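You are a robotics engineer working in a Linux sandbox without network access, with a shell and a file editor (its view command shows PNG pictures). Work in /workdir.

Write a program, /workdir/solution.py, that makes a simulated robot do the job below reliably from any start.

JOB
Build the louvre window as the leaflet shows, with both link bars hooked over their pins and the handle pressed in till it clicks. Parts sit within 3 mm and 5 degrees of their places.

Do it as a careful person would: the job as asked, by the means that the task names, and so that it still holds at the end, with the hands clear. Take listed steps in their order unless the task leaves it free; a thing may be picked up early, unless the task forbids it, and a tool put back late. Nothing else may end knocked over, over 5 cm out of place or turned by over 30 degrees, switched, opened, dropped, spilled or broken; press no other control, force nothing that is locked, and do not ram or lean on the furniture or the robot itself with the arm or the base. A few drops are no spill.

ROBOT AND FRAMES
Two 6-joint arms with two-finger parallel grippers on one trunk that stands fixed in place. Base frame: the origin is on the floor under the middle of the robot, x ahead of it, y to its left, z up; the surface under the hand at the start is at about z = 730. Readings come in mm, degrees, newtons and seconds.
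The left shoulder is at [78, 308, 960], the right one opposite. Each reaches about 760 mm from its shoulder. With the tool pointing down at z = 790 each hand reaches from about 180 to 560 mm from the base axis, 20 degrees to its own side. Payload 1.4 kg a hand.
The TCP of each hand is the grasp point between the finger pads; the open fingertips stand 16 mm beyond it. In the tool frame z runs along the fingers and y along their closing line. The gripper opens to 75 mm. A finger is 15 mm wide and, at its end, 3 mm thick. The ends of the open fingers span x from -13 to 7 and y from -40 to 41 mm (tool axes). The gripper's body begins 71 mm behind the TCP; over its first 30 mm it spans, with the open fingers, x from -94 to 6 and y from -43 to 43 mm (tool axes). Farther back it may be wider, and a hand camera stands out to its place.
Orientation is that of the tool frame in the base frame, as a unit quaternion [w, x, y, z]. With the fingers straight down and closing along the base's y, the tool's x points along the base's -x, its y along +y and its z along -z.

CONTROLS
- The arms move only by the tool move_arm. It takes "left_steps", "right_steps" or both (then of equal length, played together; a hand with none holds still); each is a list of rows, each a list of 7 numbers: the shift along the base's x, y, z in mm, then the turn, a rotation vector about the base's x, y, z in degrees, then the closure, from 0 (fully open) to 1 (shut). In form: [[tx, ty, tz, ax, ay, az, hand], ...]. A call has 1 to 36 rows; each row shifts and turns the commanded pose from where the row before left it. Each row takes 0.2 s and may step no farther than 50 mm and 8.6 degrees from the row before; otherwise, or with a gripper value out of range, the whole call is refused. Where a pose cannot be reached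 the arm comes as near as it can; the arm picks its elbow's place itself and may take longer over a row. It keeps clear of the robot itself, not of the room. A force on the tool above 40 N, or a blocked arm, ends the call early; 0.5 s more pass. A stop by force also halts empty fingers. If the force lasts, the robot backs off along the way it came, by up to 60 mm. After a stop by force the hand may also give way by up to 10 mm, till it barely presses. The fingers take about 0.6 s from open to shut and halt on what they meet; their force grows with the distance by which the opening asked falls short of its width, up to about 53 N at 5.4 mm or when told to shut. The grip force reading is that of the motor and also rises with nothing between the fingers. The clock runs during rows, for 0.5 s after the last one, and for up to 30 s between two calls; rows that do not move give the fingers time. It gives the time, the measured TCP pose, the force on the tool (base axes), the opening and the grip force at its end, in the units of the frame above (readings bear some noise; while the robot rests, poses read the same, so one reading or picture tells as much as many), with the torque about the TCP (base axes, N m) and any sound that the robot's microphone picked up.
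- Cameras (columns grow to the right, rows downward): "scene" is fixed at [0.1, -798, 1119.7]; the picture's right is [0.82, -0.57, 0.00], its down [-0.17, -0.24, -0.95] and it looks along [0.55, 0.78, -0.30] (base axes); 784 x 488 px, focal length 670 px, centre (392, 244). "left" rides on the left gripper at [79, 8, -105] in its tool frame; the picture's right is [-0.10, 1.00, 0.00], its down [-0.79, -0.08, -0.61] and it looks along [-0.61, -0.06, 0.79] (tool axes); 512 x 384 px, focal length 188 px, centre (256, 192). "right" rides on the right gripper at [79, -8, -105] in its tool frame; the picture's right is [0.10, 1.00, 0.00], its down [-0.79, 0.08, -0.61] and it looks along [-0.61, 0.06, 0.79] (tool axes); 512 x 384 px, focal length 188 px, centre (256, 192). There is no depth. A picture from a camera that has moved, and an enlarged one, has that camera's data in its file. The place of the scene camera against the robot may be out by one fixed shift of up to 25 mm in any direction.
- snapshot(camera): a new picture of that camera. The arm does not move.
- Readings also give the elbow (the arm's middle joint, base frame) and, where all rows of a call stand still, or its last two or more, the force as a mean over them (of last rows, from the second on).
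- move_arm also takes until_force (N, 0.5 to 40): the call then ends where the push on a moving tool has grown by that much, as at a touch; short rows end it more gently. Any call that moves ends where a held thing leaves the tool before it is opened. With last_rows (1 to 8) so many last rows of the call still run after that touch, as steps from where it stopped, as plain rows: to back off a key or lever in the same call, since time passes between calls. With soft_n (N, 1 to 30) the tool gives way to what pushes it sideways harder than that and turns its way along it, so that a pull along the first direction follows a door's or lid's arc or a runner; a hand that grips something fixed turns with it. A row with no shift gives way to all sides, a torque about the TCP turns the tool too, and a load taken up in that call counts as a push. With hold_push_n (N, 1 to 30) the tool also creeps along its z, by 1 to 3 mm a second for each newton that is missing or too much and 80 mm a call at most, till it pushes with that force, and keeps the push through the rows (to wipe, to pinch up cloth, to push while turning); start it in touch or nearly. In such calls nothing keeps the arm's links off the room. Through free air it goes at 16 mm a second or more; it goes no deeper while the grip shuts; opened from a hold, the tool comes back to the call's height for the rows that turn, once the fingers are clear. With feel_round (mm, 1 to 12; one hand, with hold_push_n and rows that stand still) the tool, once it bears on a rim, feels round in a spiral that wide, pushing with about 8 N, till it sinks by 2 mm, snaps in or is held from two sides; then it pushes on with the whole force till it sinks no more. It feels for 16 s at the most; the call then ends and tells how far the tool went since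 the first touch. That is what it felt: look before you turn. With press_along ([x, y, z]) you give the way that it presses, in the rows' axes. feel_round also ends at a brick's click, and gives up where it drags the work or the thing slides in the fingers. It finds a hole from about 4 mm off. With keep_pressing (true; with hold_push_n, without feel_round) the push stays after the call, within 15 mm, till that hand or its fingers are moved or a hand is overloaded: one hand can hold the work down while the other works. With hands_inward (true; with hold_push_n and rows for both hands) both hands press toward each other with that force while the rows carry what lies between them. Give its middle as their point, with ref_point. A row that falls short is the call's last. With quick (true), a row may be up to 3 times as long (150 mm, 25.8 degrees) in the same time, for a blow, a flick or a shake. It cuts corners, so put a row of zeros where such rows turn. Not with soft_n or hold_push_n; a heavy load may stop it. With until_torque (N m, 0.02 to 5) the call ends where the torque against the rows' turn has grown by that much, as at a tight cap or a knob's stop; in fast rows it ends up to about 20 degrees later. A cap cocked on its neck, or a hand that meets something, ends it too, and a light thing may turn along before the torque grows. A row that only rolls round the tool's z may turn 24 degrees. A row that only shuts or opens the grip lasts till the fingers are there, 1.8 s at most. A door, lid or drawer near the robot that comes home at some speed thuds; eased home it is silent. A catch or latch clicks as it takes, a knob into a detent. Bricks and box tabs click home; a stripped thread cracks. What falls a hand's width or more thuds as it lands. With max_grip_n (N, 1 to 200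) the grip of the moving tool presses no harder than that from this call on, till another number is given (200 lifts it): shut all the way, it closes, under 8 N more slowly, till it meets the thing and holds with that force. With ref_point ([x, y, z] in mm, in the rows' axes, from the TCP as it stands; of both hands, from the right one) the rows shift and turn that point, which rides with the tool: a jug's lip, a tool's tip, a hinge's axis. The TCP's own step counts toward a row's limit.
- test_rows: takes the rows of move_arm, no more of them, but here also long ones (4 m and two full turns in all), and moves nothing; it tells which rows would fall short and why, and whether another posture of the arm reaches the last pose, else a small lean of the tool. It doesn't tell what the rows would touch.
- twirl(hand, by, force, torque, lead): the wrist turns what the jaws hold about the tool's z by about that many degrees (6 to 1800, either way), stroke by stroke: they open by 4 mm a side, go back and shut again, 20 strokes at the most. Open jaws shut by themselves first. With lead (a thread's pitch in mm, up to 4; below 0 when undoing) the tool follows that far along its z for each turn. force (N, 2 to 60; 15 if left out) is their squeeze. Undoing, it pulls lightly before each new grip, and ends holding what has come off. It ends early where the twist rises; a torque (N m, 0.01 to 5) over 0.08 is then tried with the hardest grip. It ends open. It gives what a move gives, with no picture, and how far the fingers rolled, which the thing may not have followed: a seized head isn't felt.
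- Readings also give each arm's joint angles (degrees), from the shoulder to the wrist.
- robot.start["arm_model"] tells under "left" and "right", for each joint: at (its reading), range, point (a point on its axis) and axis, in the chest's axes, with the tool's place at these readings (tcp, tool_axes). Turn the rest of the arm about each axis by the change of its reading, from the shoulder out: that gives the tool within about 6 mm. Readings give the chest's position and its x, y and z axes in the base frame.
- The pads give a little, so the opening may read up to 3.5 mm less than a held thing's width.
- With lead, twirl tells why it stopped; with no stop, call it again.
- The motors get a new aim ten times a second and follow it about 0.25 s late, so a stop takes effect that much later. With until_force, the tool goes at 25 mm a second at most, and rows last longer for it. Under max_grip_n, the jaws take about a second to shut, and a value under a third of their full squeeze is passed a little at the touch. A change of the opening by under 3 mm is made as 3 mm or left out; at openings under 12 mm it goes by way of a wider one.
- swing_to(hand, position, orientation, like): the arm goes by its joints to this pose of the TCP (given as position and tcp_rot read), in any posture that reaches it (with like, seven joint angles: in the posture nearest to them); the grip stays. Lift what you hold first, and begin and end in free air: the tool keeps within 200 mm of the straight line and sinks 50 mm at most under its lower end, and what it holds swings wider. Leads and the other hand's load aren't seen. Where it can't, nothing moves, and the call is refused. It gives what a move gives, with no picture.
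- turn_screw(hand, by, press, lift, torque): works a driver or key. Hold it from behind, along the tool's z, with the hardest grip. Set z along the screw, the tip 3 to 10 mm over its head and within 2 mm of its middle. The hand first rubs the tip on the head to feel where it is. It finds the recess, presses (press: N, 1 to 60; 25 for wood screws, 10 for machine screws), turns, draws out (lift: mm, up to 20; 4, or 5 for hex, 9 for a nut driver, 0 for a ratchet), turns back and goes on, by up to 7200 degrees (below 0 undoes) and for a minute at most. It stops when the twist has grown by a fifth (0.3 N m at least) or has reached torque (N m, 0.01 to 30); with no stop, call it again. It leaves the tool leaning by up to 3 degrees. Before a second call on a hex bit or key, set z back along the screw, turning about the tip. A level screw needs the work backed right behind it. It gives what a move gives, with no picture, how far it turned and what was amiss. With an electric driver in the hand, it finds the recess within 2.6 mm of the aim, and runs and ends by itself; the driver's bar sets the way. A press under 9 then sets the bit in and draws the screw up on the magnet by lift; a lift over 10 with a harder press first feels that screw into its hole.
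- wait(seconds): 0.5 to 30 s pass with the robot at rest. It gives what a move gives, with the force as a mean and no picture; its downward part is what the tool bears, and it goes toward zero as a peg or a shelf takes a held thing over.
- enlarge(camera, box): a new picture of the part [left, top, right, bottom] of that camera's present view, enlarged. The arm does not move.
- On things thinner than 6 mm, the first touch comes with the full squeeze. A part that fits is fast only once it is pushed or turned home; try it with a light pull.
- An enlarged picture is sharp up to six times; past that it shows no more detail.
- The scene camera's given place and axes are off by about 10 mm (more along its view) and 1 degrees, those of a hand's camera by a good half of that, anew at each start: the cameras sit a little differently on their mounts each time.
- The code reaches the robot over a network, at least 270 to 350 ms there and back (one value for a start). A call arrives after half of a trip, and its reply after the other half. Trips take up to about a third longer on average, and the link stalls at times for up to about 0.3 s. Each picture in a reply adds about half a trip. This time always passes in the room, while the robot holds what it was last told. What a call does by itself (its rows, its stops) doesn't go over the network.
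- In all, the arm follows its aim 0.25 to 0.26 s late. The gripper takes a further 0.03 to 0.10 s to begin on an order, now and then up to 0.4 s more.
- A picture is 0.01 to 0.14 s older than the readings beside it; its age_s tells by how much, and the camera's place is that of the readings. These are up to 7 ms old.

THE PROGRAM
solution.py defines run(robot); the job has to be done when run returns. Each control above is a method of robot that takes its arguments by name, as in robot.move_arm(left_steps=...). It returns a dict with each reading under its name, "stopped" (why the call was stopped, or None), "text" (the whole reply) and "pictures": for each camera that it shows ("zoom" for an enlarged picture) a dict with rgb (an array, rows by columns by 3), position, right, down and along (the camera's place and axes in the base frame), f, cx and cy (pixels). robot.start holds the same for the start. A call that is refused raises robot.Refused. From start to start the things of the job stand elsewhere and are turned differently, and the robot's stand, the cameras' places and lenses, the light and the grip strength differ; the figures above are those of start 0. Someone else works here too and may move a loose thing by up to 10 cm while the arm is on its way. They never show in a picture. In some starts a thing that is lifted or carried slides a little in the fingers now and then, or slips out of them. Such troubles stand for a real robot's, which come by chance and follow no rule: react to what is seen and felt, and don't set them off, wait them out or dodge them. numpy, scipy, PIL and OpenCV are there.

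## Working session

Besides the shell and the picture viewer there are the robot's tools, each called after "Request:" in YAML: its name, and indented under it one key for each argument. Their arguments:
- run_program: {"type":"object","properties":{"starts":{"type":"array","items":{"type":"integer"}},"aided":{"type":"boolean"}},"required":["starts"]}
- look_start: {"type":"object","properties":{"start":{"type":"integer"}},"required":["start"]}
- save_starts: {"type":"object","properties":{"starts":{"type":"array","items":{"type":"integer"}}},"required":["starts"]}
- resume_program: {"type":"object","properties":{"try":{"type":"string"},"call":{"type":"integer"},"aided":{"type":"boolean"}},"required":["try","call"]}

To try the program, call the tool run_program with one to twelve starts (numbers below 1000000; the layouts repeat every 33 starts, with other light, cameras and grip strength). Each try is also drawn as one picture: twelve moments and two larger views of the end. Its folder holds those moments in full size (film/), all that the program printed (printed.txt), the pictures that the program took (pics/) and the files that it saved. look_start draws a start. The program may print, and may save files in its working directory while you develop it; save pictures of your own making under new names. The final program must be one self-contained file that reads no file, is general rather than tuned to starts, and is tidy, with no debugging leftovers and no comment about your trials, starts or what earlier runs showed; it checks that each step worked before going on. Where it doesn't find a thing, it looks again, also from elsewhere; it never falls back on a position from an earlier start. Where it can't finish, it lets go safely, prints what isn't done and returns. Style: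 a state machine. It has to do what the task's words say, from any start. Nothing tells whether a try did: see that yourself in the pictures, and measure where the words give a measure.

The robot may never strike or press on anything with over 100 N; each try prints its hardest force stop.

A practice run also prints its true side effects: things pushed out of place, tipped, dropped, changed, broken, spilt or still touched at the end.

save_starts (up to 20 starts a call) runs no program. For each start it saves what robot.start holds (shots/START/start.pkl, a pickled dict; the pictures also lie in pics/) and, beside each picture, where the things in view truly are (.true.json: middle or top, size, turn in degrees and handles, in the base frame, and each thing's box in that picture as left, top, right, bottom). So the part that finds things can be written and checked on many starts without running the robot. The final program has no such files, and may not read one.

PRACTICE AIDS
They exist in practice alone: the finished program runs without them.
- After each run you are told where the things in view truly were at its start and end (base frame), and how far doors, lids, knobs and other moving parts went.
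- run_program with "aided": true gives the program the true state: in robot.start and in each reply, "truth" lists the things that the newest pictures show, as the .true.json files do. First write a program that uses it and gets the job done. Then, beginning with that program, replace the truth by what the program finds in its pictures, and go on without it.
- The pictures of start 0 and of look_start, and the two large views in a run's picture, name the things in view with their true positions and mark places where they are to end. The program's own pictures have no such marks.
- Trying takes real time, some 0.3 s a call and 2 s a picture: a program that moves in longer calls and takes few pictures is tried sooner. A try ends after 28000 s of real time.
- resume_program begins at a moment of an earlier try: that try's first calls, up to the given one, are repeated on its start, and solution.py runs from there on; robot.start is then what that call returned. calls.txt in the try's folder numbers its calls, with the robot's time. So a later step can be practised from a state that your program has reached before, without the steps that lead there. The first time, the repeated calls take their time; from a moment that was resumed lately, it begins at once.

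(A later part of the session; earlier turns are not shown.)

```bash
cd /workdir && cat src/d_vision.py
```

```text
# ---------------------------------------------------------------- fitting models to pictures

CAMERA_DOUBT = np.array([1.0, 1.0, 1.0, 0.2, 0.2, 0.2])


def sample(image, pixels):
    flat = pixels.astype(np.float32).reshape(len(pixels), -1, 2)
    values = cv2.remap(image, flat[..., 0], flat[..., 1], cv2.INTER_LINEAR, borderMode=cv2.BORDER_REPLICATE)
    return values.reshape(pixels.shape[:-1] + image.shape[2:])


class View:
    """A hand camera's picture, with the camera's pose and the depth at which the robot blocks each pixel."""

    def __init__(self, picture, arm, balls):
        self.arm, self.motors, self.rgb = arm, arm.motors, picture["rgb"]
        self.f, self.c = picture["f"], np.array([picture["cx"], picture["cy"]]) - 0.5
        self.T, self.masks = arm.camera(self.motors), {}
        self.blocked = np.full(self.rgb.shape[:2], 9999, np.uint16)
        centres, radii = put(inv(self.T), balls[:, :3]), balls[:, 3] * 1.05 + 1
        ahead = (centres[:, 2] > 5) & (norm(centres) > 1.3 * radii)
        centres, radii = centres[ahead], radii[ahead]
        widths = radii / np.sqrt(1 - (radii / norm(centres)) ** 2)
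        rims = put(heading(centres, [1, 0, 0]), rod("z", (0, 0), [(0, 1)], 12)) * widths[:, None, None]
        rims += centres[:, None]
        corners = np.clip(rims[..., :2] / np.maximum(rims[..., 2:], 2) * self.f + self.c, -9000, 9000)
        depths = norm(centres) - radii
        for k in np.argsort(-depths):
            cv2.fillConvexPoly(self.blocked, corners[k].round().astype(np.int32), int(depths[k]))

    @property
    def eye(self):
        return self.T[:3, 3]

    @property
    def image(self):
        return self.rgb.astype(np.float32)

    def pixels(self, points):
        local = (points - self.eye) @ self.T[:3, :3]
        return local[..., :2] / np.maximum(local[..., 2:], 1) * self.f + self.c

    def probe(self, image, poses, points):
        """The image's values at the points of a thing, for each of its poses; NaN outside the picture."""
        lens = np.array([[self.f, 0, self.c[0], 0], [0, self.f, self.c[1], 0], [0, 0, 1, 0]]) @ inv(self.T)
        points, values = np.swapaxes(points, -1, -2).astype(np.float32), []
        for k in range(0, len(poses), 2000):
            M = (lens @ poses[k:k + 2000]).astype(np.float32)
            x, y, z = np.swapaxes(M[..., :3] @ (points[k:k + 2000] if points.ndim == 3 else points) + M[..., 3:], 0, 1)
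            z = np.maximum(z, 1)
            values.append(cv2.remap(image, x / z, y / z, cv2.INTER_LINEAR, borderValue=(np.nan,) * 4))
        return np.concatenate(values) if values else np.zeros((0, points.shape[-1]))

    def likeness(self, colour):
        """How well each pixel fits a colour, from 0 to 1; the wood in the picture sets the scale."""
        if colour not in self.masks:
            self.masks[colour] = self.mask(colour)
        return self.masks[colour]

    def mask(self, colour):
        red, green, blue = np.moveaxis(cv2.GaussianBlur(self.image, (0, 0), 0.8) + 1, -1, 0)
        wood = (red - blue > 0.2 * green) & (green > 50)
        wood |= wood.sum() < 500
        warmth, light = (red - blue) / max(np.percentile((red - blue)[wood], 45), 25), green / np.median(green[wood])
        if colour == "dark":
            return expit((0.5 + 2 * np.maximum(0.45 - light, 0) - np.abs(warmth)) / 0.06) * expit((1.2 - light) / 0.08)
        if colour == "pale":
            return expit((0.6 - warmth / light) / 0.1) * expit((red / np.median(red[wood]) - 0.85) / 0.06)
        if colour == "orange":
            return expit((warmth / light - 1.35) / 0.12)
        if colour == "green":
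            return expit((1.08 - red / green) / 0.03) * expit((0.97 - blue / green) / 0.02)
        size = 2 * int(6 * self.f / (self.eye[2] - TABLE)) + 3
        return expit((cv2.morphologyEx(blue, cv2.MORPH_TOPHAT, np.ones((size, size))) - 22) / 6) * expit((0.8 - warmth) / 0.1)

    def without(self, things):
        """The same view with what these things cover left out."""
        view = copy.copy(self)
        view.blocked = self.blocked.copy()
        for thing in things:
            for corners in thing.shape.solids:
                corners = put(thing.T, corners)
                depth = (corners - self.eye) @ self.T[:3, 2] - 20
                cuts = [a + (b - a) * u / (u - v) for a, u in zip(corners[depth > 0], depth[depth > 0])
                        for b, v in zip(corners[depth <= 0], depth[depth <= 0])]
                if depth.max() > 0:
                    pixels = self.pixels(np.vstack([corners[depth > 0], *cuts])).round().astype(np.int32)
                    cv2.fillConvexPoly(view.blocked, cv2.convexHull(pixels), 0)
        return view

    def unblocked(self, image):
        """The image with NaN where the robot is in the way."""
        image = image.astype(np.float32)
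        image[self.blocked < 9999] = np.nan
        return image

    def rays(self, pixels):
        return unit(np.concatenate([(pixels - self.c) / self.f, np.ones(pixels.shape[:-1] + (1,))], -1)
                    @ self.T[:3, :3].T)

    def shows(self, points, pixels=None):
        """Which points lie in the picture and are not behind the robot."""
        pixels = self.pixels(points) if pixels is None else pixels
        inside = ((pixels > 2) & (pixels < np.array(self.blocked.shape[::-1]) - 3)).all(-1)
        inside &= (points - self.eye) @ self.T[:3, 2] > 20
        index = np.where(inside[..., None], pixels, 0).round().astype(int)
        return inside & (self.blocked[index[..., 1], index[..., 0]] > norm(points - self.eye))


class Outline:
    """The edge points of a thing that a view should show, and where it does show edges near them."""

    def __init__(self, view, thing, others=()):
        shape, T = thing.shape, thing.T
        index, rim = shape.seen(put(inv(T), view.eye))
        points = put(T, shape.points[index])
        keep = view.shows(points)
        for other in others:
            if other is not thing and keep.any():
                offset, rays = other.centre - view.eye, unit(points - view.eye)
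                near = keep & (offset @ offset - (rays @ offset) ** 2 < other.shape.radius ** 2)
                keep[near] = ~other.shape.hides(put(inv(other.T), view.eye), put(inv(other.T), points[near]))
        self.view, self.thing, self.index, self.rim = view, thing, index[keep], rim[keep]
        self.project()

    def project(self):
        view, shape, T = self.view, self.thing.shape, self.thing.T
        self.points = put(T, shape.points[self.index])
        self.pixels = view.pixels(self.points)
        along = view.pixels(self.points + shape.tangents[self.index] @ T[:3, :3].T) - self.pixels
        outward = view.pixels(self.points + unit(shape.normals[self.index].sum(1)) @ T[:3, :3].T) - self.pixels
        self.normals = unit(along)[:, ::-1] * [-1, 1]
        self.normals *= np.where(np.sum(outward * self.normals, 1) < 0, -1, 1)[:, None]
        self.scale = view.f / np.maximum((self.points - view.eye) @ view.T[:3, 2], 20)
        self.length = norm(along) * shape.length[self.index]

    def search(self, image, reach):
        """Finds the best edge within reach (mm) across each point: its offset in pixels and its strength."""
        self.reach = reach = max(1.5, reach * np.median(self.scale))
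        step = max(0.5, reach / 16)
        offsets = np.arange(-np.ceil(reach / step) - 2, np.ceil(reach / step) + 3) * step
        along = self.normals[:, ::-1] * [-1, 1] * np.clip(self.length, 1, 9)[:, None] / 3
        across = self.pixels[:, None] + offsets[:, None] * self.normals[:, None]
        profile = sum(sample(image, across + k * along[:, None]) for k in (-1, 0, 1)) / 3
        slope = norm(profile[:, 2:] - profile[:, :-2]) * (4.6 / np.sqrt(profile.mean((1, 2)) + 4))[:, None]
        slope[:, 1:-1] = slope[:, 1:-1] / 2 + (slope[:, 2:] + slope[:, :-2]) / 4
        a, b, c = slope[:, :-2], slope[:, 1:-1], slope[:, 2:]
        merit = ((b >= a) & (b > c) & (b > 2.5)) * np.minimum(b, 25) ** 0.7 * np.exp(-(offsets[2:-2] / reach) ** 2)
        best = np.arange(len(merit)), merit.argmax(1)
        a, b, c = a[best], b[best], c[best]
        self.offset = offsets[2:-2][best[1]] + step / 2 * np.clip((a - c) / np.minimum(a - 2 * b + c, -1e-6), -1, 1)
        self.strength = np.where(merit[best] > 0, np.minimum(b / 12, 1), 0)

    def equations(self):
        """Normal equations for a nudge of the thing about the base's origin."""
        view = self.view
        local = (self.points - view.eye) @ view.T[:3, :3]
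        pull = np.c_[self.normals, -np.sum(self.normals * local[:, :2], 1) / local[:, 2]] @ view.T[:3, :3].T
        J = np.c_[pull, np.radians(np.cross(self.points, pull))] * self.scale[:, None]
        share = np.minimum(self.length / self.scale / 10, 1) / (0.4 ** 2 + (0.25 * self.scale) ** 2)
        weight = share * self.strength / (1 + (self.offset / (0.4 * self.reach)) ** 2) ** 2
        return J.T @ (J * weight[:, None]), J.T @ (weight * self.offset)

    def rater(self, width):
        """A function that rates poses near the thing's by the contrast across these edges, width pixels a side."""
        view, shape = self.view, self.thing.shape
        image = view.unblocked(np.sqrt(cv2.GaussianBlur(view.image, (0, 0), 0.6 * width) + 4))
        across = np.c_[self.normals, 0 * self.scale] @ view.T[:3, :3].T @ self.thing.T[:3, :3]
        across *= width / self.scale[:, None]
        points = np.vstack([shape.points[self.index] + across, shape.points[self.index] - across])
        weights = np.minimum(self.length / 3, self.length / self.scale) * np.where(self.rim, 1, 0.6)

        def rate(poses):
            one, two = np.split(view.probe(image, poses, points), 2, axis=1)
            contrast = np.nan_to_num(np.einsum("pnc,pnc->pn", one - two, one - two))
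            return contrast / (contrast + 2.0) @ weights

        return rate

    def support(self):
        """The length of outline (mm) that has an edge right on it, and the whole length."""
        length = self.length / self.scale * np.where(self.rim, 1, 0.5)
        on = np.exp(-self.offset ** 2 / (0.8 ** 2 + (0.5 * self.scale) ** 2)) * np.minimum(2 * self.strength, 1)
        return np.array([length @ on, length.sum()])


def about_origin(point):
    """Maps a nudge about a point to the same nudge about the base's origin."""
    A = np.eye(6)
    A[:3, 3:] = np.radians(np.cross(point, np.eye(3))).T
    return A


class Belief:
    """Where a view or thing is thought to be, and how surely: doubts are along the axes given (or the base's).

    With an anchor, the belief rides along with that view, as a held part does with its hand's camera.
    """

    def __init__(self, item, doubt, axes=np.eye(3), anchor=None):
        self.item, self.anchor = item, anchor
        self.pivot = item.shape.centre if isinstance(item, Thing) else np.zeros(3)
        self.guess = (inv(anchor.T) if anchor else np.eye(4)) @ item.T @ shift(*self.pivot)
        axes = np.kron(np.eye(2), axes)
        self.weight = axes @ np.diag(1 / np.square(doubt)) @ axes.T

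    @property
    def point(self):
        return put(self.item.T, self.pivot)

    def miss(self):
        return gap(self.item.T @ shift(*self.pivot), self.anchor.T @ self.guess if self.anchor else self.guess)


def adjust(views, things, beliefs, reaches, others=()):
    """Moves the views and things that have a belief till the things' edges lie on those in the pictures.

    Returns the outlines as they end. The others only hide things.
    """
    slot = {id(belief.item): slice(6 * k, 6 * k + 6) for k, belief in enumerate(beliefs)}
    images, outlines = {id(view): view.image for view in views}, []
    for k, reach in enumerate([*reaches, reaches[-1]]):
        if k % 2 == 0:
            outlines = [Outline(view, thing, [*things, *others]) for view in views for thing in things]
            outlines = [outline for outline in outlines if len(outline.index) > 3]
        for outline in outlines:
            outline.project()
            outline.search(images[id(outline.view)], reach)
        if k == len(reaches) or not beliefs:
            break
        levers = {id(belief.item): about_origin(belief.point) for belief in beliefs}
        H, g = np.zeros((6 * len(beliefs),) * 2), np.zeros(6 * len(beliefs))
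        for belief in beliefs:
            J = np.zeros((6, len(g)))
            J[:, slot[id(belief.item)]] = np.eye(6)
            if id(belief.anchor) in slot:
                J[:, slot[id(belief.anchor)]] = -about_origin(-belief.point) @ levers[id(belief.anchor)]
            H, g = H + J.T @ belief.weight @ J, g - J.T @ belief.weight @ belief.miss()
        for outline in outlines:
            J = np.zeros((6, len(g)))
            for item, sign in ((outline.thing, 1), (outline.view, -1)):
                if id(item) in slot:
                    J[:, slot[id(item)]] = sign * levers[id(item)]
            A, b = outline.equations()
            H, g = H + J.T @ A @ J, g + J.T @ b
        step = np.linalg.solve(H, g)
        for belief in beliefs:
            belief.item.T = nudge(belief.item.T, step[slot[id(belief.item)]], belief.point)
    return outlines


def support(outlines, thing=None):
    """The share of a thing's outline that the pictures bear out, and the length (mm) they bear out."""
    on, whole = sum((o.support() for o in outlines if thing in (None, o.thing)), np.zeros(2))
    return on / max(whole, 20), on


def appraiser(views, shape, centre, width):
    """A function that rates any poses of the shape by its colour and by the contrast over width mm across its edges."""
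    images = []
    for view in views:
        blur = max(0.6 * width * view.f / norm(centre - view.eye), 0.6)
        layers = np.dstack([np.sqrt(view.image[..., ::2] + 4), view.likeness(shape.colour)])
        images.append(view.unblocked(cv2.GaussianBlur(layers, (0, 0), blur)))
    points, across, outer = np.split(shape.aspects, [3, 6], axis=2)
    pairs = np.concatenate([points - width * across, points + width * across], 1)

    def rate(poses):
        total, seen = 0, 0
        for view, image in zip(views, images):
            aspect = ((put(inv(poses), view.eye) - shape.centre) @ DIRECTIONS.T).argmax(1)
            step = np.subtract(*np.split(view.probe(image, poses, pairs[aspect]), 2, axis=1))
            contrast = step[..., 0] ** 2 + step[..., 1] ** 2
            edges = contrast / (contrast + 1.0) + 0.5 * step[..., 2] * outer[aspect, :, 0]
            colour = view.probe(image, poses, shape.spots)[..., 2]
            total = total + np.nan_to_num(edges).mean(1) + 1.5 * np.nan_to_num(colour - 1).mean(1)
            seen = seen + np.isfinite(edges).mean(1)
        return total / np.maximum(seen, 0.7 * min(len(views), 3)) - np.maximum(1 - seen, 0)

    return lambda poses: np.concatenate([rate(poses[k:k + 4000]) for k in range(0, len(poses), 4000)])


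def tint(views, colour, poses, points):
    """For each pose, how well the points show the colour: the mean over the views, less where few views see them."""
    values = np.array([view.probe(view.unblocked(view.likeness(colour)), poses, points) for view in views])
    return (np.nansum(values, 0) / np.maximum(np.isfinite(values).sum(0), min(len(views), 2))).mean(1)


def hunt(score, views, shape, seeds, reach, doubt, random, rounds=20, width=40, keep=8):
    """Improves the seed poses by ever smaller random nudges; returns the poses and their scores, best first.

    A nudge moves the shape by about reach mm as the views see it, and by no more than the doubt: six sizes along
    and about the base's axes, or six nudges.
    """
    moved = put(nudge(seeds[:, None], np.eye(7, 6, -1), put(seeds, shape.centre)[:, None]), shape.corners)
    H = np.linalg.inv(doubt.T @ doubt) if np.ndim(doubt) == 2 else np.diag(1 / np.square(doubt))
    for view in views:
        rays = moved - view.eye
        J = ((unit(rays[:, 1:]) - unit(rays[:, :1])) * norm(rays[:, :1])[..., None]).reshape(len(seeds), 6, -1)
        H = H + J @ np.swapaxes(J, 1, 2) / (8 * len(views) * reach ** 2)
    best, merits, spreads = seeds, score(seeds), np.swapaxes(np.linalg.cholesky(np.linalg.inv(H)), 1, 2)
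    for k in range(rounds):
        steps = random.normal(size=(len(best), width, 6)) @ spreads * 0.2 ** (k / rounds)
        steps *= random.uniform(0.15, 1, (len(best), width, 1))
        trials = nudge(best[:, None], steps, put(best, shape.centre)[:, None])
        scores = score(trials.reshape(-1, 4, 4)).reshape(len(best), width)
        rows, picks = np.arange(len(best)), scores.argmax(1)
        best = np.where((scores[rows, picks] > merits)[:, None, None], trials[rows, picks], best)
        merits = np.maximum(merits, scores[rows, picks])
        order = np.argsort(-merits)[:max(keep, int(0.87 * len(best)))]
        best, merits, spreads = best[order], merits[order], spreads[order]
    return best, merits


def resting(shape, poses):
    """Rates poses by how likely it is that the shape has come to rest in them."""
    balls = carry(poses, shape.balls[::len(shape.balls) // 40 + 1])
    height = (balls[..., 2] - balls[..., 3]).min(-1) - TABLE
    return -(np.minimum(height + 2, 0) / 12) ** 2 - np.clip(height - 2, 0, 60) / 400


def tumbled(views, shape, low, high, solids, random):
    """Poses in which a long, dark thing may lie in a part of the table, judged by colour alone."""
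    spots = shift(*grid(*(np.arange(a, b, 7) for a, b in zip(low, high)), TABLE + np.arange(7, 65, 8)))
    merit = tint(views, shape.colour, spots, np.zeros((1, 3)))
    spots, merit = spots[merit > 0.6], merit[merit > 0.6]
    for thing in solids:
        merit[thing.distance(spots[:, :3, 3]) < 2] = 0
    spots = spots[np.argsort(-merit)[:np.count_nonzero(merit)]]
    cells = np.unique(spots[:, :2, 3] // 42, axis=0, return_inverse=True)[1].ravel()
    rank = np.cumsum(np.eye(cells.max(initial=0) + 1, dtype=int)[cells], 0)[np.arange(len(cells)), cells]
    spots = spots[rank <= 70][:1800]
    yaw, pitch = grid(np.arange(0, 180, 12), (-55, -32, -14, 0, 14, 32, 55))
    lines = (spots[:, None] @ np.vstack([turn("z", yaw) @ turn("y", 90 + pitch), [np.eye(4)]])).reshape(-1, 4, 4)
    half, middle = np.ptp(shape.spots[:, 2]) / 2, np.median(shape.spots, 0)
    lines = lines[lines[:, 2, 3] - half * np.abs(lines[:, 2, 2]) > TABLE]
    merit = tint(views, shape.colour, lines, block([0], [0], np.linspace(-half, half, 7)))
    lines = random.permutation(lines[np.argsort(-merit)[:min(8000, np.sum(merit > 0.6))]])[:1400]
    flip, roll = grid((0, 180), np.arange(0, 360, 45))
    return (lines[:, None] @ turn("x", flip) @ turn("z", roll) @ shift(*-middle)).reshape(-1, 4, 4)


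def search(views, shape, seeds, doubt, widths, limit, least, random, prior=lambda poses: 0):
    """Up to so many things of the shape, found from the seeds; what one covers is left out for the next."""
    found = []
    while len(found) < limit and len(seeds):
        rest, poses, centre = [view.without(found) for view in views], seeds, put(seeds, shape.centre).mean(0)
        for stage, width in enumerate(widths, 1):
            rate = appraiser(rest, shape, centre, width)
            scores = rate(poses) + prior(poses)
            if stage == 1:
                seeds = seeds[np.argsort(-scores)[:6 * len(seeds) // 10 + 1]]
            poses = distinct(poses, scores, 48 // stage, 2 * width, shape.radius / 2)
            poses, scores = hunt(lambda poses: rate(poses) + prior(poses), views, shape, poses, 2.5 * width, doubt,
                                 random, 12, 30, 48 // (stage + 1))
        new, fill = [], np.c_[shape.spots, np.zeros(len(shape.spots))] if shape.balls is None else shape.balls
        for T, score in zip(poses, scores):
            if score > max(least, scores[0] - 0.25) and len(found + new) < limit and all(
                    thing.clearance(carry(T, fill)) > (15 if thing in new else -3) for thing in found + new):
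                new.append(Thing(shape, T))
                new[-1].score = score  #DEV
        for thing in new:
            seeds = seeds[thing.distance(put(seeds, shape.spots[::4])).min(1, initial=9) > min(shape.radius / 8 - 7, 8)]
        found += new
        if not new:
            break
    return found


def register(view, things, doubt, random, others=()):
    """Sets a view's pose by things whose places are known; returns their outlines."""
    outlines = [Outline(view, thing, [*things, *others]) for thing in things]
    outlines = [outline for outline in outlines if len(outline.index) > 10]
    if outlines:
        first, worlds = outlines[0].thing, nudge(np.eye(4), random.normal(size=(1500, 6)) * doubt, view.eye)
        for size, count in ((2.5, 24), (1.2, 6)):
            raters = [(outline.rater(max(size * np.median(outline.scale), 0.9)), outline.thing) for outline in outlines]

            def score(poses):
                slip = norm(gap(first.T @ inv(poses) @ view.T, view.T) / doubt)
                return sum(rate(poses @ inv(first.T) @ thing.T) for rate, thing in raters) / (1 + 0.012 * slip ** 2)

            seeds = (worlds @ first.T)[np.argsort(-score(worlds @ first.T))[:count]]
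            worlds = hunt(score, [view], first.shape, seeds, 2 * size, 2 * doubt, random, 12, 24, 6)[0] @ inv(first.T)
        view.T = inv(worlds[0]) @ view.T
    return adjust([view], things, [Belief(view, doubt)], (2, 2, 1.5, 1.5), others)


def refit(views, part, doubt, random, axes=np.eye(3), others=()):
    """Sets a part's pose, which is known but for the doubt (along the axes); returns its outlines."""
    shape, spread = part.shape, np.diag(doubt) @ np.kron(np.eye(2), axes.T)
    belief, start = Belief(part, doubt, axes), part.T @ shift(*shape.centre)

    def prior(poses):
        return -0.012 * norm(gap(poses @ shift(*shape.centre), start) @ np.linalg.inv(spread)) ** 2

    seeds = nudge(part.T, random.normal(size=(2500, 6)) * random.uniform(0, 1.5, (2500, 1)) @ spread, part.centre)
    part.T = search(views, shape, seeds, spread, (2, 1), 1, -np.inf, random, prior)[0].T
    return adjust(views, [part], [belief], (1.5, 1.5, 1, 1), others)


def distinct(poses, scores, count, apart, lever=100.0):
    """The best poses, each at least so far from the better ones; a turn counts as its way at this lever."""
    order = np.argsort(-scores)[:200 * count]
    poses = poses[order]
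    marks = np.c_[poses[:, :3, 3], poses[:, :3, :3].reshape(-1, 9) * lever / np.sqrt(2)]
    free, chosen = np.ones(len(poses), bool), []
    while free.any() and len(chosen) < count:
        chosen.append(free.argmax())
        free &= norm(marks - marks[chosen[-1]]) > apart
    return poses[chosen]
```

```bash
cd /workdir && cat src/e_motion.py
```

```text
# ---------------------------------------------------------------- calibration

class Calibration:
    """Finds the arms' errors from all sightings of the fingers and of landmarks that lie flat on the table."""

    DOUBT = np.r_[1, 0.4, 0.6, 2.5, 2, 2.8, 0.4, 0.6, 9, 2.5, 2.5, 0.45, 0.45, 3.5, 3.5, 6, 0.35, 0.35, 0.35]
    USUAL = np.array([20.0, 25, 100, 50, 90, 0])
    SCATTER = np.array([0.7, 0.7, 0.7, 0.12, 0.12, 0.12])
    FLAT = np.eye(6)[[0, 1, 5]]

    def __init__(self, arms):
        self.arms, self.landmarks = arms, []
        self.sightings = {arm: [] for arm in arms}

    def add(self, outline, on_hand=False):
        """Notes where a camera stood, in the axes of the thing that it saw."""
        view, thing = outline.view, outline.thing
        if not on_hand and thing not in self.landmarks:
            self.landmarks.append(thing)
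        A, b = outline.equations()
        lever = about_origin(view.eye) @ np.kron(np.eye(2), thing.T[:3, :3])
        H, g = lever.T @ A @ lever, -lever.T @ b
        soften = np.linalg.inv(np.eye(6) + H * (self.SCATTER * (0.4 if on_hand else 1)) ** 2)
        H = soften @ H + np.diag([1e-3] * 3 + [1e-2] * 3)
        seen = nudge(inv(thing.T) @ view.T, np.linalg.solve(H, soften @ g))
        landmark = -1 if on_hand else self.landmarks.index(thing)
        self.sightings[view.arm].append((view.motors, seen, np.linalg.cholesky((H + H.T) / 2).T, landmark))

    def misses(self, x):
        """Weighted misses for each row of x: both arms' errors, then a nudge for each landmark.

        Besides the sightings it counts that the fingertips usually lie within some mm of where they are read.
        """
        marks = nudge(np.array([thing.T for thing in self.landmarks]), x[:, 38:].reshape(len(x), -1, 3) @ self.FLAT)
        out = []
        for k, arm in enumerate(self.arms):
            errors = x[:, None, 19 * k:19 * k + 19]
            usual = arm.fk(self.USUAL + arm.deflection(self.USUAL, errors), arm.base(errors))
            out.append(gap(usual, arm.fk(self.USUAL, arm.drawn_base)) * [0.3, 0.17, 0.3, 0, 0, 0])
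            if self.sightings[arm]:
                motors, seen, weights, landmark = map(np.array, zip(*self.sightings[arm]))
                cameras = np.where(landmark[:, None, None] < 0, arm.mount(errors),
                                   inv(marks)[:, landmark] @ arm.camera(motors, errors))
                out.append(np.einsum("nij,xnj->xni", weights, gap(cameras, seen)))
        return np.concatenate(out, 1)

    def solve(self):
        prior = np.diag(1 / np.r_[self.DOUBT, self.DOUBT, [200, 200, 50] * len(self.landmarks)] ** 2)
        for _ in range(3):
            x = np.concatenate([arm.errors for arm in self.arms] + [np.zeros(3 * len(self.landmarks))])
            misses = self.misses(x + 0.001 * np.eye(len(x) + 1, len(x), -1))
            trust = (1 + np.sum(misses[0] ** 2, 1, keepdims=True) / 25) ** -0.5
            J, r = ((misses[1:] - misses[0]) * trust).reshape(len(x), -1).T / 0.001, (misses[0] * trust).ravel()
            x -= np.linalg.solve(J.T @ J + prior, J.T @ r + prior @ x)
            for k, arm in enumerate(self.arms):
                arm.errors = x[19 * k:19 * k + 19]
            for thing, step in zip(self.landmarks, x[38:].reshape(-1, 3)):
                thing.T = nudge(thing.T, step @ self.FLAT)
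        self.cov, self.chi = np.linalg.inv(J.T @ J + prior), np.sum(misses[0] ** 2, 1)  #DEV


# ---------------------------------------------------------------- moving and looking

ROW_MM, ROW_DEGREES = 38.0, 7.0
CEILING = 1300.0
REST = np.array([-20.0, 5, 108, 67, 90, 0])
JOINT_COST = np.array([1.3, 1.3, 1.1, 1.0, 1.0, 0.9])
PLATFORM = Shape([block((-150, 169), (-425, 425), (0, 131)), block((-150, 30), (-60, 60), (0, 600))], 400)


def between(balls, others):
    """The least distance from each set of balls to the other balls."""
    flat = balls.reshape(-1, 4)
    low, high = (others[:, :3] - others[:, 3:]).min(0), (others[:, :3] + others[:, 3:]).max(0)
    near = np.maximum(low - flat[:, :3], flat[:, :3] - high).max(1) < flat[:, 3] + 60
    room = np.full(len(flat), 60.0)
    if near.any():
        room[near] = (cdist(flat[near, :3], others[:, :3]) - others[:, 3]).min(1) - flat[near, 3]
    return room.reshape(balls.shape[:-1]).min(-1)


def fill(path, step):
    """The joint path with points put in, so that no joint moves by more than step between two."""
    legs = [np.linspace(a, b, int(np.abs(b - a).max() / step) + 2)[1:] for a, b in zip(path[:-1], path[1:])]
    return np.vstack([path[0], *legs])


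class Body:
    """The robot as a whole: takes pictures, and moves the arms clear of the things that it knows of."""

    def __init__(self, robot):
        self.robot = robot
        self.left, self.right = self.arms = [Arm(side, robot.start) for side in ("left", "right")]
        self.calibration = Calibration(self.arms)
        self.things = [Thing(PLATFORM, shift(0, 0, TABLE))]
        self.random = np.random.default_rng(0)
        self.heard = ""

    def other(self, arm):
        return self.right if arm is self.left else self.left

    # -- room

    def balls(self, arm, q=None, opening=None, load=True):
        """The arm as balls, with the part that it holds."""
        q = arm.q if q is None else q
        balls = arm.balls(q, arm.opening if opening is None else opening)
        if load and arm.held:
            balls = np.concatenate([balls, carry(arm.fk(q) @ arm.grip, arm.held.shape.balls)], -2)
        return balls

    def clearance(self, balls, skip=(), most=30.0):
        """The least distance from each set of balls to the table and the things on it, up to a bound."""
        room = np.minimum(balls[..., 2] - balls[..., 3] - TABLE, CEILING - balls[..., 2] - balls[..., 3]).min(-1)
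        for thing in self.things:
            if thing not in skip:
                room = np.minimum(room, thing.clearance(balls, most))
        return room

    def room(self, arm, q, others, opening=None):
        """Clearance of the arm at these joint angles; the other arm counts as 12 mm thicker than it is."""
        balls = self.balls(arm, q, opening)
        return np.min([self.clearance(balls), between(balls, others) - 12, arm.own_room(q, balls)], 0)

    def route(self, arm, goal, others, opening=None, margin=14.0):
        """A short, free joint path to the goal, or None: a road map whose edges are checked when needed."""
        ends = np.array([arm.q, goal])
        ends_room = self.room(arm, ends, others, opening)
        if ends_room[1] < 0:
            dbg.log("goal blocked", arm.side, ends_room, self.clearance(self.balls(arm, goal, opening)))  #DEV
            return None

        def is_free(a, b):
            q = fill([a, b], 2.0)
            tools = arm.fk(np.vstack([q, ends]))[:, :3, 3]
            needed = np.minimum((ends_room - 2 + 0.25 * cdist(tools[:-2], tools[-2:])).min(1), margin)
            return all((self.room(arm, q[k::3], others, opening) >= needed[k::3]).all() for k in range(min(3, len(q))))

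        if is_free(*ends):
            return ends
        tools = arm.fk(ends)
        lifts = [shift(0, 0, h) @ tools for h in (40, 90, 150)] + [tools @ shift(0, 0, -h) for h in (50, 110)]
        mix = self.random.uniform(-0.1, 1.1, (500, 6))
        strays = ends[0] + mix * (ends[1] - ends[0]) + self.random.normal(0, 14, (500, 6))
        nodes = np.vstack([REST, arm.ik(np.vstack(lifts)), strays])
        nodes = nodes[arm.room(nodes) > 2][:260]
        nodes = np.vstack([ends, nodes[self.room(arm, nodes, others, opening) > margin][:90]])
        cost, checked = cdist(nodes * JOINT_COST, nodes * JOINT_COST) + 10, set()
        for _ in range(250):
            lengths, before = dijkstra(cost, indices=0, return_predecessors=True)
            if np.isinf(lengths[1]):
                break
            chain = [1]
            while chain[0]:
                chain.insert(0, before[chain[0]])
            for edge in zip(chain[:-1], chain[1:]):
                if edge not in checked and not is_free(*nodes[list(edge)]):
                    cost[edge] = cost[edge[::-1]] = np.inf
                    break
                checked.add(edge)
            else:
                return nodes[chain]
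        dbg.log("no route", arm.side, ends_room, len(nodes), ends)  #DEV
        return None

    # -- moving

    @staticmethod
    def pace(arm, path, speed):
        """The joint path cut into rows of at most speed mm, eased in and out."""
        q = fill(path, 1.0)
        tools = arm.fk(q)
        steps = gap(tools[1:], tools[:-1])
        spin = np.maximum(norm(steps[:, 3:]), np.abs(np.diff(q, axis=0)).max(1))
        way = np.r_[0, np.cumsum(np.maximum(norm(steps[:, :3]) / speed, spin / min(ROW_DEGREES, speed / 2)) + 1e-9)]
        count = int(np.ceil(way[-1] + 0.9))
        strides = np.r_[0.55, np.ones(count - 2), 0.55] if count > 2 else np.ones(count)
        marks = np.cumsum(strides) / strides.sum() * way[-1]
        return np.stack([np.interp(marks, way, column) for column in q.T], -1)

    def call(self, method, **arguments):
        reply = getattr(self.robot, method)(**arguments)
        if "left_position" in reply:
            for arm in self.arms:
                arm.read(reply)
        dbg.called(method, reply)  #DEV
        self.heard += " ".join(re.findall("click", reply["text"]))
        return reply

    def send(self, aims, rest=0):
        """Plays the arms' motor aims, a row for each; tells whether all rows were run."""
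        rows = {}
        for arm, series in aims.items():
            tools, rows[arm] = arm.fk(np.vstack([arm.aim, series]), arm.drawn_base), []
            for step in gap(tools[1:], tools[:-1]):
                parts = int(max(norm(step[:3]) / 49.5, norm(step[3:]) / 8.5)) + 1
                rows[arm] += [[*map(float, step / parts), arm.closure]] * parts
            arm.aim = series[-1]
        count = max(map(len, rows.values())) + rest
        for arm in rows:
            rows[arm] += [[0.0] * 6 + [arm.closure]] * (count - len(rows[arm]))
        for k in range(0, count, 36):
            reply = self.call("move_arm", **{arm.side + "_steps": rows[arm][k:k + 36] for arm in rows})
            if reply["stopped"] or "out of reach" in reply["text"]:
                dbg.log("CUT", reply["stopped"], re.findall(".*out of reach.*", reply["text"]))  #DEV
                for arm in rows:
                    arm.aim = arm.motors.copy()
                return False
        return True

    def follow(self, plans, rest=0, free=True):
        """Moves the arms through rows of true joint angles; each aim leads its joint by that joint's friction."""
        aims, before = {}, {arm: arm.motors for arm in plans}
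        for arm, rows in plans.items():
            motors, aim, aims[arm] = arm.motors, arm.aim, []
            for q in rows:
                goal, band = q - arm.deflection(q), arm.friction(q)
                moves = np.abs(goal - motors) > 0.04
                aim = np.where(moves, goal + band * np.sign(goal - motors), aim)
                motors = np.where(moves, goal, motors)
                aims[arm].append(aim)
        done = self.send({arm: np.array(series) for arm, series in aims.items()}, rest)
        for arm in plans if free else ():
            lead, band = arm.aim - arm.motors, arm.friction(arm.q)
            way = np.sign(aims[arm][-1] - plans[arm][-1] + arm.deflection(plans[arm][-1]))
            trailing = done & ((arm.motors - before[arm]) * way > 0.15)
            arm.aim = arm.motors + np.where(trailing, band * way, np.clip(lead, -band, band))
        dbg.moved(self, plans, done)  #DEV
        if not done:
            raise Setback("an arm was stopped on its way")

    def ways(self, goals):
        """Rows that take the arms to their goals, in an order in which they can go one after the other; or None."""
        for order in itertools.permutations(goals):
            plans, at = {}, {}
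            for arm in order:
                other, opening = self.other(arm), arm.opening if arm.held else FULL_OPENING * (1 - arm.closure)
                path = self.route(arm, goals[arm], self.balls(other, at.get(other)), opening)
                if path is None:
                    break
                plans[arm], at[arm] = self.pace(arm, path, ROW_MM), goals[arm]
            else:
                return plans
        return None

    def travel(self, goals):
        """Takes one or both arms to joint goals through free air; where they bar each other, by way of their rests."""
        aside = {arm: REST for arm in self.arms}
        for _ in range(4):
            plans = self.ways(goals) or self.ways(aside)
            if plans is None:
                break
            for some in [plans] if self.keep_apart(plans) else [{arm: plans[arm]} for arm in plans]:
                self.follow(some)
            if all(np.abs(arm.q - q).max() < 4 for arm, q in goals.items()):
                return
        raise Setback("there is no free way for the arms")

    def keep_apart(self, plans):
        if len(plans) < 2:
            return True
        count = max(map(len, plans.values()))
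        one, two = (self.balls(arm, rows[np.minimum(np.arange(count), len(rows) - 1)]) for arm, rows in plans.items())
        return min(between(a, b) for a, b in zip(one, two)) > 30

    def line(self, arm, start, goal):
        """Joint angles along the straight way between two tool poses, or None."""
        step = gap(goal, start)
        count = int(max(norm(step[:3]) / 6, norm(step[3:]) / 3)) + 2
        q = arm.ik(nudge(start, np.linspace(0, 1, count)[:, None] * step), margin=-0.5)
        return None if np.isnan(q).any() else q

    def glide(self, arm, *goals, speed=15.0, rest=0, free=True):
        """Moves the tool along straight lines through the poses."""
        lines = [self.line(arm, a, b) for a, b in zip((arm.tool, *goals), goals)]
        if any(line is None for line in lines):
            raise Setback(f"the {arm.side} hand can't go straight to where it should")
        self.follow({arm: self.pace(arm, np.vstack(lines), speed)}, rest, free)

    def settle(self, arm, goal, within=1.0, speed=15.0):
        """Glides to a pose in free air and takes out what friction leaves of the error."""
        for _ in range(4):
            self.glide(arm, goal, speed=speed)
            if norm(gap(arm.tool, goal)) < within:
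                return

    def set_fingers(self, arm, opening):
        arm.closure = float(np.clip(1 - opening / FULL_OPENING, 0, 1))
        self.send({arm: arm.aim[None]})

    # -- looking

    def look(self, arm, points=None, margin=12.0):
        """A picture from a hand's camera: its whole view, or the part that holds the points, with a margin (mm)."""
        if points is None:
            picture = self.call("snapshot", camera=arm.side)["pictures"][arm.side]
        else:
            whole = arm.lens
            size, local = np.array(whole["rgb"].shape[1::-1]), put(inv(arm.camera(arm.motors)), points)
            depth = np.maximum(local[:, 2:], 30)
            pixels, rim = local[:, :2] / depth * whole["f"] + [whole["cx"], whole["cy"]], margin * whole["f"] / depth
            low, high = np.clip([(pixels - rim).min(0), (pixels + rim).max(0)], 0, size)
            span = size * np.clip(((high - low) / size).max(), 1 / 6, 1)
            corner = np.clip((low + high - span) / 2, 0, size - span)
            box = [int(edge) for edge in np.r_[corner, corner + span].round()]
            picture = self.call("enlarge", camera=arm.side, box=box)["pictures"]["zoom"]
        view = View(picture, arm, np.vstack([self.balls(each, load=False) for each in self.arms]))
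        dbg.seen(view)  #DEV
        return view

    def vantage(self, arm, points, distances, cost, others, skip=()):
        """Joint angles from which the arm's camera has a free sight of the points, or None.

        cost(directions, q) rates the directions from the points to the camera; a degree of travel counts 1.
        """
        count, target = 16000, points.mean(0)
        rise = np.arcsin(self.random.uniform(0.45, 1, count))
        azimuth, roll = self.random.uniform(-np.pi, np.pi, (2, count))
        directions = np.c_[np.cos(rise) * np.cos(azimuth), np.cos(rise) * np.sin(azimuth), np.sin(rise)]
        eyes = target + directions * self.random.uniform(*distances, (count, 1))
        rays = np.c_[self.random.uniform(-0.55, 0.55, count), self.random.uniform(-0.55, -0.25, count), np.ones(count)]
        cameras = heading(-directions, np.c_[np.cos(roll), np.sin(roll), 0 * roll], eyes) @ inv(heading(rays, [1, 0, 0]))
        q = arm.ik(cameras @ inv(arm.mount()), margin=5)
        directions, eyes, cameras, q = (each[np.isfinite(q[:, 0])] for each in (directions, eyes, cameras, q))
        local = put(inv(cameras), points)
        u, v = np.abs(local[..., 0] / local[..., 2]), local[..., 1] / local[..., 2]
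        lost = np.maximum(np.maximum(u - 1.25, -0.95 - v), v + 0.1 - 0.3 * np.maximum(u - 0.35, 0))
        costs = norm((q - arm.q) * JOINT_COST) + cost(directions, q) + 1500 * np.clip(lost, 0, 0.3).mean(1)
        for batch in np.array_split(np.argsort(costs)[:600], 15):
            for k in batch[self.room(arm, q[batch], others) > 20] if len(batch) else ():
                sight = beads(target + 45 * directions[k], eyes[k], 4, 8)
                if self.clearance(sight, skip) > 0 and between(sight, others) > 15:
                    return q[k]
        return None
```

```bash
cd /workdir && cat src/f_scene.py
```

```text
# ---------------------------------------------------------------- finding things

WORKPLACE = np.array([400.0, 50.0, TABLE + 30])
UNKNOWN = Shape([block((150, 900), (-900, 900), (0, 125)), block((500, 900), (-900, 900), (0, 190)),
                 block((570, 900), (-900, 900), (0, 270))], 900)
LOW_THINGS = Shape([block((150, 900), (-900, 900), (0, 110))], 900)
OUTSKIRTS = Shape([block((150, 900), (-900, -600), (0, 110)), block((150, 900), (580, 900), (0, 110)),
                   block((660, 900), (360, 900), (0, 270)), block((840, 900), (-900, 900), (0, 400))], 900)
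FLAT_DOUBT = np.array([15, 15, 0.01, 0.01, 0.01, 8])
SURE = 0.62


class Scene(Body):
    """Finds the frame and the parts, and keeps track of them."""

    def __init__(self, robot):
        super().__init__(robot)
        self.frame, self.tray, self.unknown = None, None, Thing(UNKNOWN, shift(0, 0, TABLE))
        self.things += [self.unknown, Thing(OUTSKIRTS, shift(0, 0, TABLE))]
        self.wide_views = []

    def loose(self, shape):
        return [thing for thing in self.things if thing.shape is shape and thing.seat is None]

    def solids(self):
        """The things that pictures show as modelled, held ones included."""
        things = self.things + [arm.held for arm in self.arms if arm.held]
        return [thing for thing in things if thing.shape not in (UNKNOWN, LOW_THINGS, OUTSKIRTS, *RACKS.values())]

    def visit(self, wishes):
        """Takes arms to where they see points: {arm: (points, distances, cost of the directions and joint angles)}."""
        goals = {}
        for arm, wish in wishes.items():
            other = self.other(arm)
            q = np.array([0.0, 0, 90, 80, 90, 0]) if other in wishes and other not in goals else goals.get(other)
            goals[arm] = self.vantage(arm, *wish, self.balls(other, q), skip=[self.unknown])
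            if goals[arm] is None:
                raise Setback(f"the {arm.side} hand finds no place to look from")
        self.travel(goals)

    def tour(self, points, distances, count):
        """Takes arms, one stop after the other, to see their points from directions far apart: {arm: points}."""
        earlier = {arm: [] for arm in points}

        def cost(arm):
            return lambda directions, q: 200 * (1 - directions[:, 2]) - 320 * np.minimum(
                cdist(directions, [-UP, *earlier[arm]]).min(1), 0.75)

        for _ in range(count):
            self.visit({arm: (points[arm], distances, cost(arm)) for arm in points})
            for arm in points:
                earlier[arm].append(unit(arm.camera(arm.motors)[:3, 3] - points[arm].mean(0)))
            yield

    # -- the frame

    def match_frame(self, view, seeds):
        """The frame as one picture shows it, allowing for a camera that is some degrees off; sets the view's pose."""
        light = view.unblocked(np.log(cv2.GaussianBlur(view.image[..., 2], (0, 0), 1.2) + 12))

        def score(poses):
            bright, dark = np.split(view.probe(light, poses, FRAME_MARKS), 2, axis=1)
            contrast = np.clip(np.nan_to_num(bright - dark), -0.2, 0.35 * FRAME_WEIGHTS ** 0.7) @ FRAME_WEIGHTS ** 0.7
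            tilt = np.degrees(norm(poses[:, :2, 2]))
            sunk = put(inv(poses), view.eye)[:, 2] - (view.eye[2] - TABLE)
            return contrast - (tilt / 5) ** 2 - (sunk / 20) ** 2

        poses, scores = seeds, score(seeds)
        for count, reach in ((150, 14), (30, 7)):
            poses = distinct(poses, scores, count, reach)
            poses, scores = hunt(score, [view], FRAME, poses, reach, [40, 40, 30, 8, 8, 8], self.random, keep=20)
        trials = []
        for T in distinct(poses, scores, 3, 15):
            rate = Outline(view, Thing(FRAME, T)).rater(1.3)
            poses, scores = hunt(lambda poses: 10 * score(poses) + rate(poses), [view], FRAME, np.array([T] * 12),
                                 6, [20, 20, 20, 4, 4, 4], self.random, width=20, keep=4)
            trials.append((scores[0], poses[0]))
        T = max(trials, key=lambda trial: trial[0])[1]
        level = shift(*T[:2, 3], TABLE) @ turn("z", gap(T, np.eye(4))[5])
        view.T = level @ inv(T) @ view.T
        adjust([view], [Thing(FRAME, level)], [Belief(view, [15, 15, 15, 3, 3, 3])], (2, 2, 2, 1.5))
        dbg.log("match", [int(t[0]) for t in trials])  #DEV
        return level

    def find_frame(self, view):
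        """Looks for the frame anywhere in front of the robot; the brass bush tells which way round it lies.

        Returns its pose, either way round, or None.
        """
        view.T = view.arm.camera(view.motors)
        x, y, yaw = grid(np.arange(-180, 181, 12), np.arange(-240, 241, 12), np.arange(0, 180, 5))
        frame = Thing(FRAME, self.match_frame(view, shift(WORKPLACE[0] + x, WORKPLACE[1] + y, TABLE) @ turn("z", yaw)))
        share, length = support(adjust([view], [frame], [], (2,)))
        spots = [put(frame.T @ turn("z", yaw), rod("z", BUSH, [(FRAME_TOP + 5, 5)], 8)) for yaw in (0, 180)]
        colours = [sample(view.image, view.pixels(spot)).mean(0) + 5 for spot in spots]
        brass = [np.log(green / blue) for _, green, blue in colours]
        dbg.log("frame", share, length, brass, frame.T[:3, 3])  #DEV
        if share < 0.62 or length < 1100:
            return None
        if abs(brass[0] - brass[1]) > 0.3 and view.shows(spots[np.argmax(brass)]).all():
            self.frame = Thing(FRAME, frame.T @ turn("z", 180 * np.argmax(brass)))
            self.things.append(self.frame)
        return frame.T

    def sight(self, view, landmark, rough=False):
        """Sets a view's pose by a landmark and calibrates with it; tells whether the landmark was seen well."""
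        view.T = start = view.arm.camera(view.motors)
        if rough:
            slips = self.random.normal(size=(6000, 6)) * [15, 15, 12, 4, 4, 4]
            view.T = landmark.T @ inv(self.match_frame(view, nudge(landmark.T, slips, view.eye))) @ view.T
        outlines = register(view, [landmark], (2 if rough else 4) * CAMERA_DOUBT, self.random, self.solids())
        share, length = support(outlines)
        dbg.log("sight", view.arm.side, view.n, "%.2f %d" % (share, length), gap(view.T, start))  #DEV
        if share < 0.66 or length < 4.5 * landmark.shape.radius:
            view.T = start
            return False
        self.calibration.add(outlines[0])
        self.calibration.solve()
        return True

    def sight_fingers(self, arm):
        """Finds how the camera sits on the hand from a picture of the open fingers."""
        tips = Thing(fingertips(arm.opening), np.eye(4))
        view = self.look(arm, put(arm.tool, np.vstack(tips.shape.solids)))
        view.T, view.blocked[:] = arm.mount(), 9999
        rate = Outline(view, tips).rater(1.5)
        poses, _ = hunt(rate, [view], tips.shape, np.array([tips.T] * 10), 2.5, [3, 3, 4, 0.4, 0.4, 0.4], self.random)
        view.T = inv(poses[0]) @ view.T
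        outlines = adjust([view], [tips], [Belief(view, [2, 2, 2, 0.3, 0.3, 0.3])], (1, 1, 0.7, 0.7))
        dbg.log("fingers", arm.side, support(outlines), gap(view.T, arm.mount()))  #DEV
        if support(outlines)[0] > 0.7:
            self.calibration.add(outlines[0], on_hand=True)
            self.calibration.solve()

    def locate_frame(self):
        """Finds the frame, and calibrates both arms by seeing it in many postures."""
        def wish(arm, points, distances, x, y):
            earlier = np.array([arm.q] + [sighting[0] for sighting in self.calibration.sightings[arm]])
            return points, distances, lambda directions, q: (220 * norm(directions - unit([x, -y * arm.sign, 0.85]))
                                                             - 2 * np.minimum(cdist(q, earlier).min(1), 85) * bool(self.frame))

        points = WORKPLACE + block((-170, 170), (-200, 200), [0])
        for lean in [(-0.1, 0.45), (0.1, 0.7), (-0.4, 0.45), (0, 0.2)] * 3:
            distances = (300, 400) if self.frame else (380, 460)
            self.visit({arm: wish(arm, points, distances, *lean) for arm in (self.right, self.left)})
            views = [self.look(arm) for arm in (self.right, self.left)]
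            self.wide_views += views
            for view in views:
                T = self.frame.T if self.frame else self.find_frame(view)
                if T is not None:
                    points = put(T, block((-140, 140), (-140, 140), [FRAME_TOP]))
            if self.frame:
                for view in views:
                    self.sight(view, self.frame, rough=True) or self.sight(view, self.frame, rough=True)
                if min(map(len, self.calibration.sightings.values())) >= 4:
                    return
        raise Setback("the frame can't be seen well enough")

    # -- the parts

    def refresh(self, views):
        for view in views:
            view.T = view.arm.camera(view.motors)
        return views

    def find_standing(self, views, shape, xs, ys, yaws, limit, least, widths, height=0.0, doubt=FLAT_DOUBT):
        """Things that stand upright, at about a known height, anywhere in a part of the table."""
        x, y, yaw = grid(xs, ys, yaws)
        seeds = shift(x, y, TABLE + height) @ turn("z", yaw)
        merit = tint(views, shape.colour, seeds, shape.spots)
        seeds = seeds[np.argsort(-merit)[:8000]]
        for thing in self.solids():
            seeds = seeds[thing.distance(put(seeds, shape.spots[::3])).min(1, initial=9) > 0]

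        def prior(poses):
            return -((poses[:, 2, 3] - TABLE - height) / 25) ** 2 - 3 * (1 - poses[:, 2, 2])

        found = search(views, shape, seeds, doubt, widths, limit, least, self.random, prior)
        dbg.log("standing", shape.colour, [(gap(t.T, shift(0, 0, 0)), round(float(t.score), 2)) for t in found])  #DEV
        self.things += found
        return found

    def find_tumbled(self, views, shape, low, high, limit):
        """Dark parts that lie any way up in a part of the table; they replace those that were known there."""
        self.things = [thing for thing in self.things if not (
            thing in self.loose(shape) and (low < thing.centre[:2]).all() and (thing.centre[:2] < high).all())]
        known = [thing for thing in self.solids() if thing.shape.colour in ("dark", "pale") or thing.shape is PLATFORM]
        rest = [view.without(known) for view in views]
        seeds = tumbled(rest, shape, low, high, self.solids(), self.random)
        found = search(rest, shape, seeds, [10, 10, 8, 20, 20, 20], (3, 1.5), limit + 1, 0.45, self.random,
                       lambda poses: resting(shape, poses))
        beliefs = [Belief(view, CAMERA_DOUBT) for view in views] + [Belief(thing, [3, 3, 3, 8, 8, 8]) for thing in found]
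        outlines = adjust(views, found, beliefs, (2, 2, 1.5, 1.5), self.solids())
        for thing in found:
            thing.merit = support(outlines, thing)[0] * min(1, support(outlines, thing)[1] / 300)
            dbg.log("tumbled", thing.centre, "%.2f %.2f %d" % (thing.score, *support(outlines, thing)), thing.T[2, :3])  #DEV
        self.things += sorted((thing for thing in found if thing.merit > 0.4), key=lambda thing: -thing.merit)[:limit]

    def find_racked(self, views, shape, limit):
        """Slats or bars that stand on edge in their rack."""
        self.things = [thing for thing in self.things if thing not in self.loose(shape)]
        side = 1 if shape is SLAT else -1
        found = self.find_standing(views, shape, np.arange(260, 640, 12), side * np.arange(0, 580, 4), np.arange(-21, 22, 3),
                                   limit, 0.3, (4, 3, 1.5), 6.0, [15, 15, 2, 4, 1, 5])
        for thing in found:
            thing.merit = 1.0
        self.things += [Thing(RACKS[shape], heading(UP, part.T[:3, 0], [*part.T[:2, 3], TABLE])) for part in found]

    def find_handle(self, views):
        """The handle, where it stands in the tray's boss."""
        stand = self.tray.T @ shift(*BOSS, 6)
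        seeds = nudge(stand, self.random.normal(size=(300, 6)) * [1, 1, 1, 4, 4, 0])
        for handle in search(views, HANDLE, seeds, [2, 2, 1, 4, 4, 0.1], (2.5, 1.2), 1, 0.3, self.random,
                             lambda poses: -np.sum((gap(poses, stand) / [10, 10, 10, 30, 30, 99]) ** 2, -1)):
            dbg.log("handle", gap(handle.T, stand), handle.score)  #DEV
            handle.merit = 1.0
            self.things.append(handle)

    def survey(self):
        """Looks over the table on both sides of the frame and notes all that is on it."""
        near, far = block((170, 480), (-540, -40), [TABLE + 15]), block((440, 780), (-520, -60), [TABLE + 15])
        rack = block((260, 620), (110, 470), [TABLE + 70])
        views = {arm: [] for arm in self.arms}
        for _ in self.tour({self.right: near, self.left: rack}, (340, 420), 3):
            for arm, points in ((self.right, near), (self.left, rack)):
                self.wide_views.append(self.look(arm))
                self.sight(self.wide_views[-1], self.frame)
                views[arm].append(self.look(arm, points))
            views[self.right].append(self.look(self.right, far))
        self.things.remove(self.unknown)
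        self.find_standing(self.refresh(self.wide_views), LEAFLET, np.arange(460, 860, 25), np.arange(-900, 400, 25),
                           np.arange(-16, 17, 8), 2, 0.33, (14, 6), doubt=FLAT_DOUBT * [2, 2, 1, 1, 1, 1])
        self.things.append(self.unknown)
        self.unknown.shape = LOW_THINGS
        for _ in self.tour({self.right: far}, (290, 380), 2):
            views[self.right].append(self.look(self.right, far))
        self.things.remove(self.unknown)
        self.find_racked(self.refresh(views[self.left]), SLAT, 3)
        views = self.refresh(views[self.right])
        for self.tray in self.find_standing(views, TRAY, np.arange(260, 640, 14), np.arange(-450, 0, 14),
                                            np.arange(0, 360, 10), 1, 0.3, (5, 2)):
            for view in views:
                self.sight(view, self.tray)
            self.find_handle(self.refresh(views))
        self.find_racked(views, BAR, 2)
        self.find_tumbled(views, CLIP, np.array([180, -580]), np.array([800, 20]), 6)

    def inspect(self, arm, centre, shape, limit, reach=85.0):
        """Takes a close look from three sides at the dark parts around a point."""
        points = centre + block((-reach, reach), (-reach, reach), [0])
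        views = [self.look(arm, points) for _ in self.tour({arm: points}, (210, 290), 3)]
        self.find_tumbled(views, shape, centre[:2] - reach, centre[:2] + reach, limit)
```

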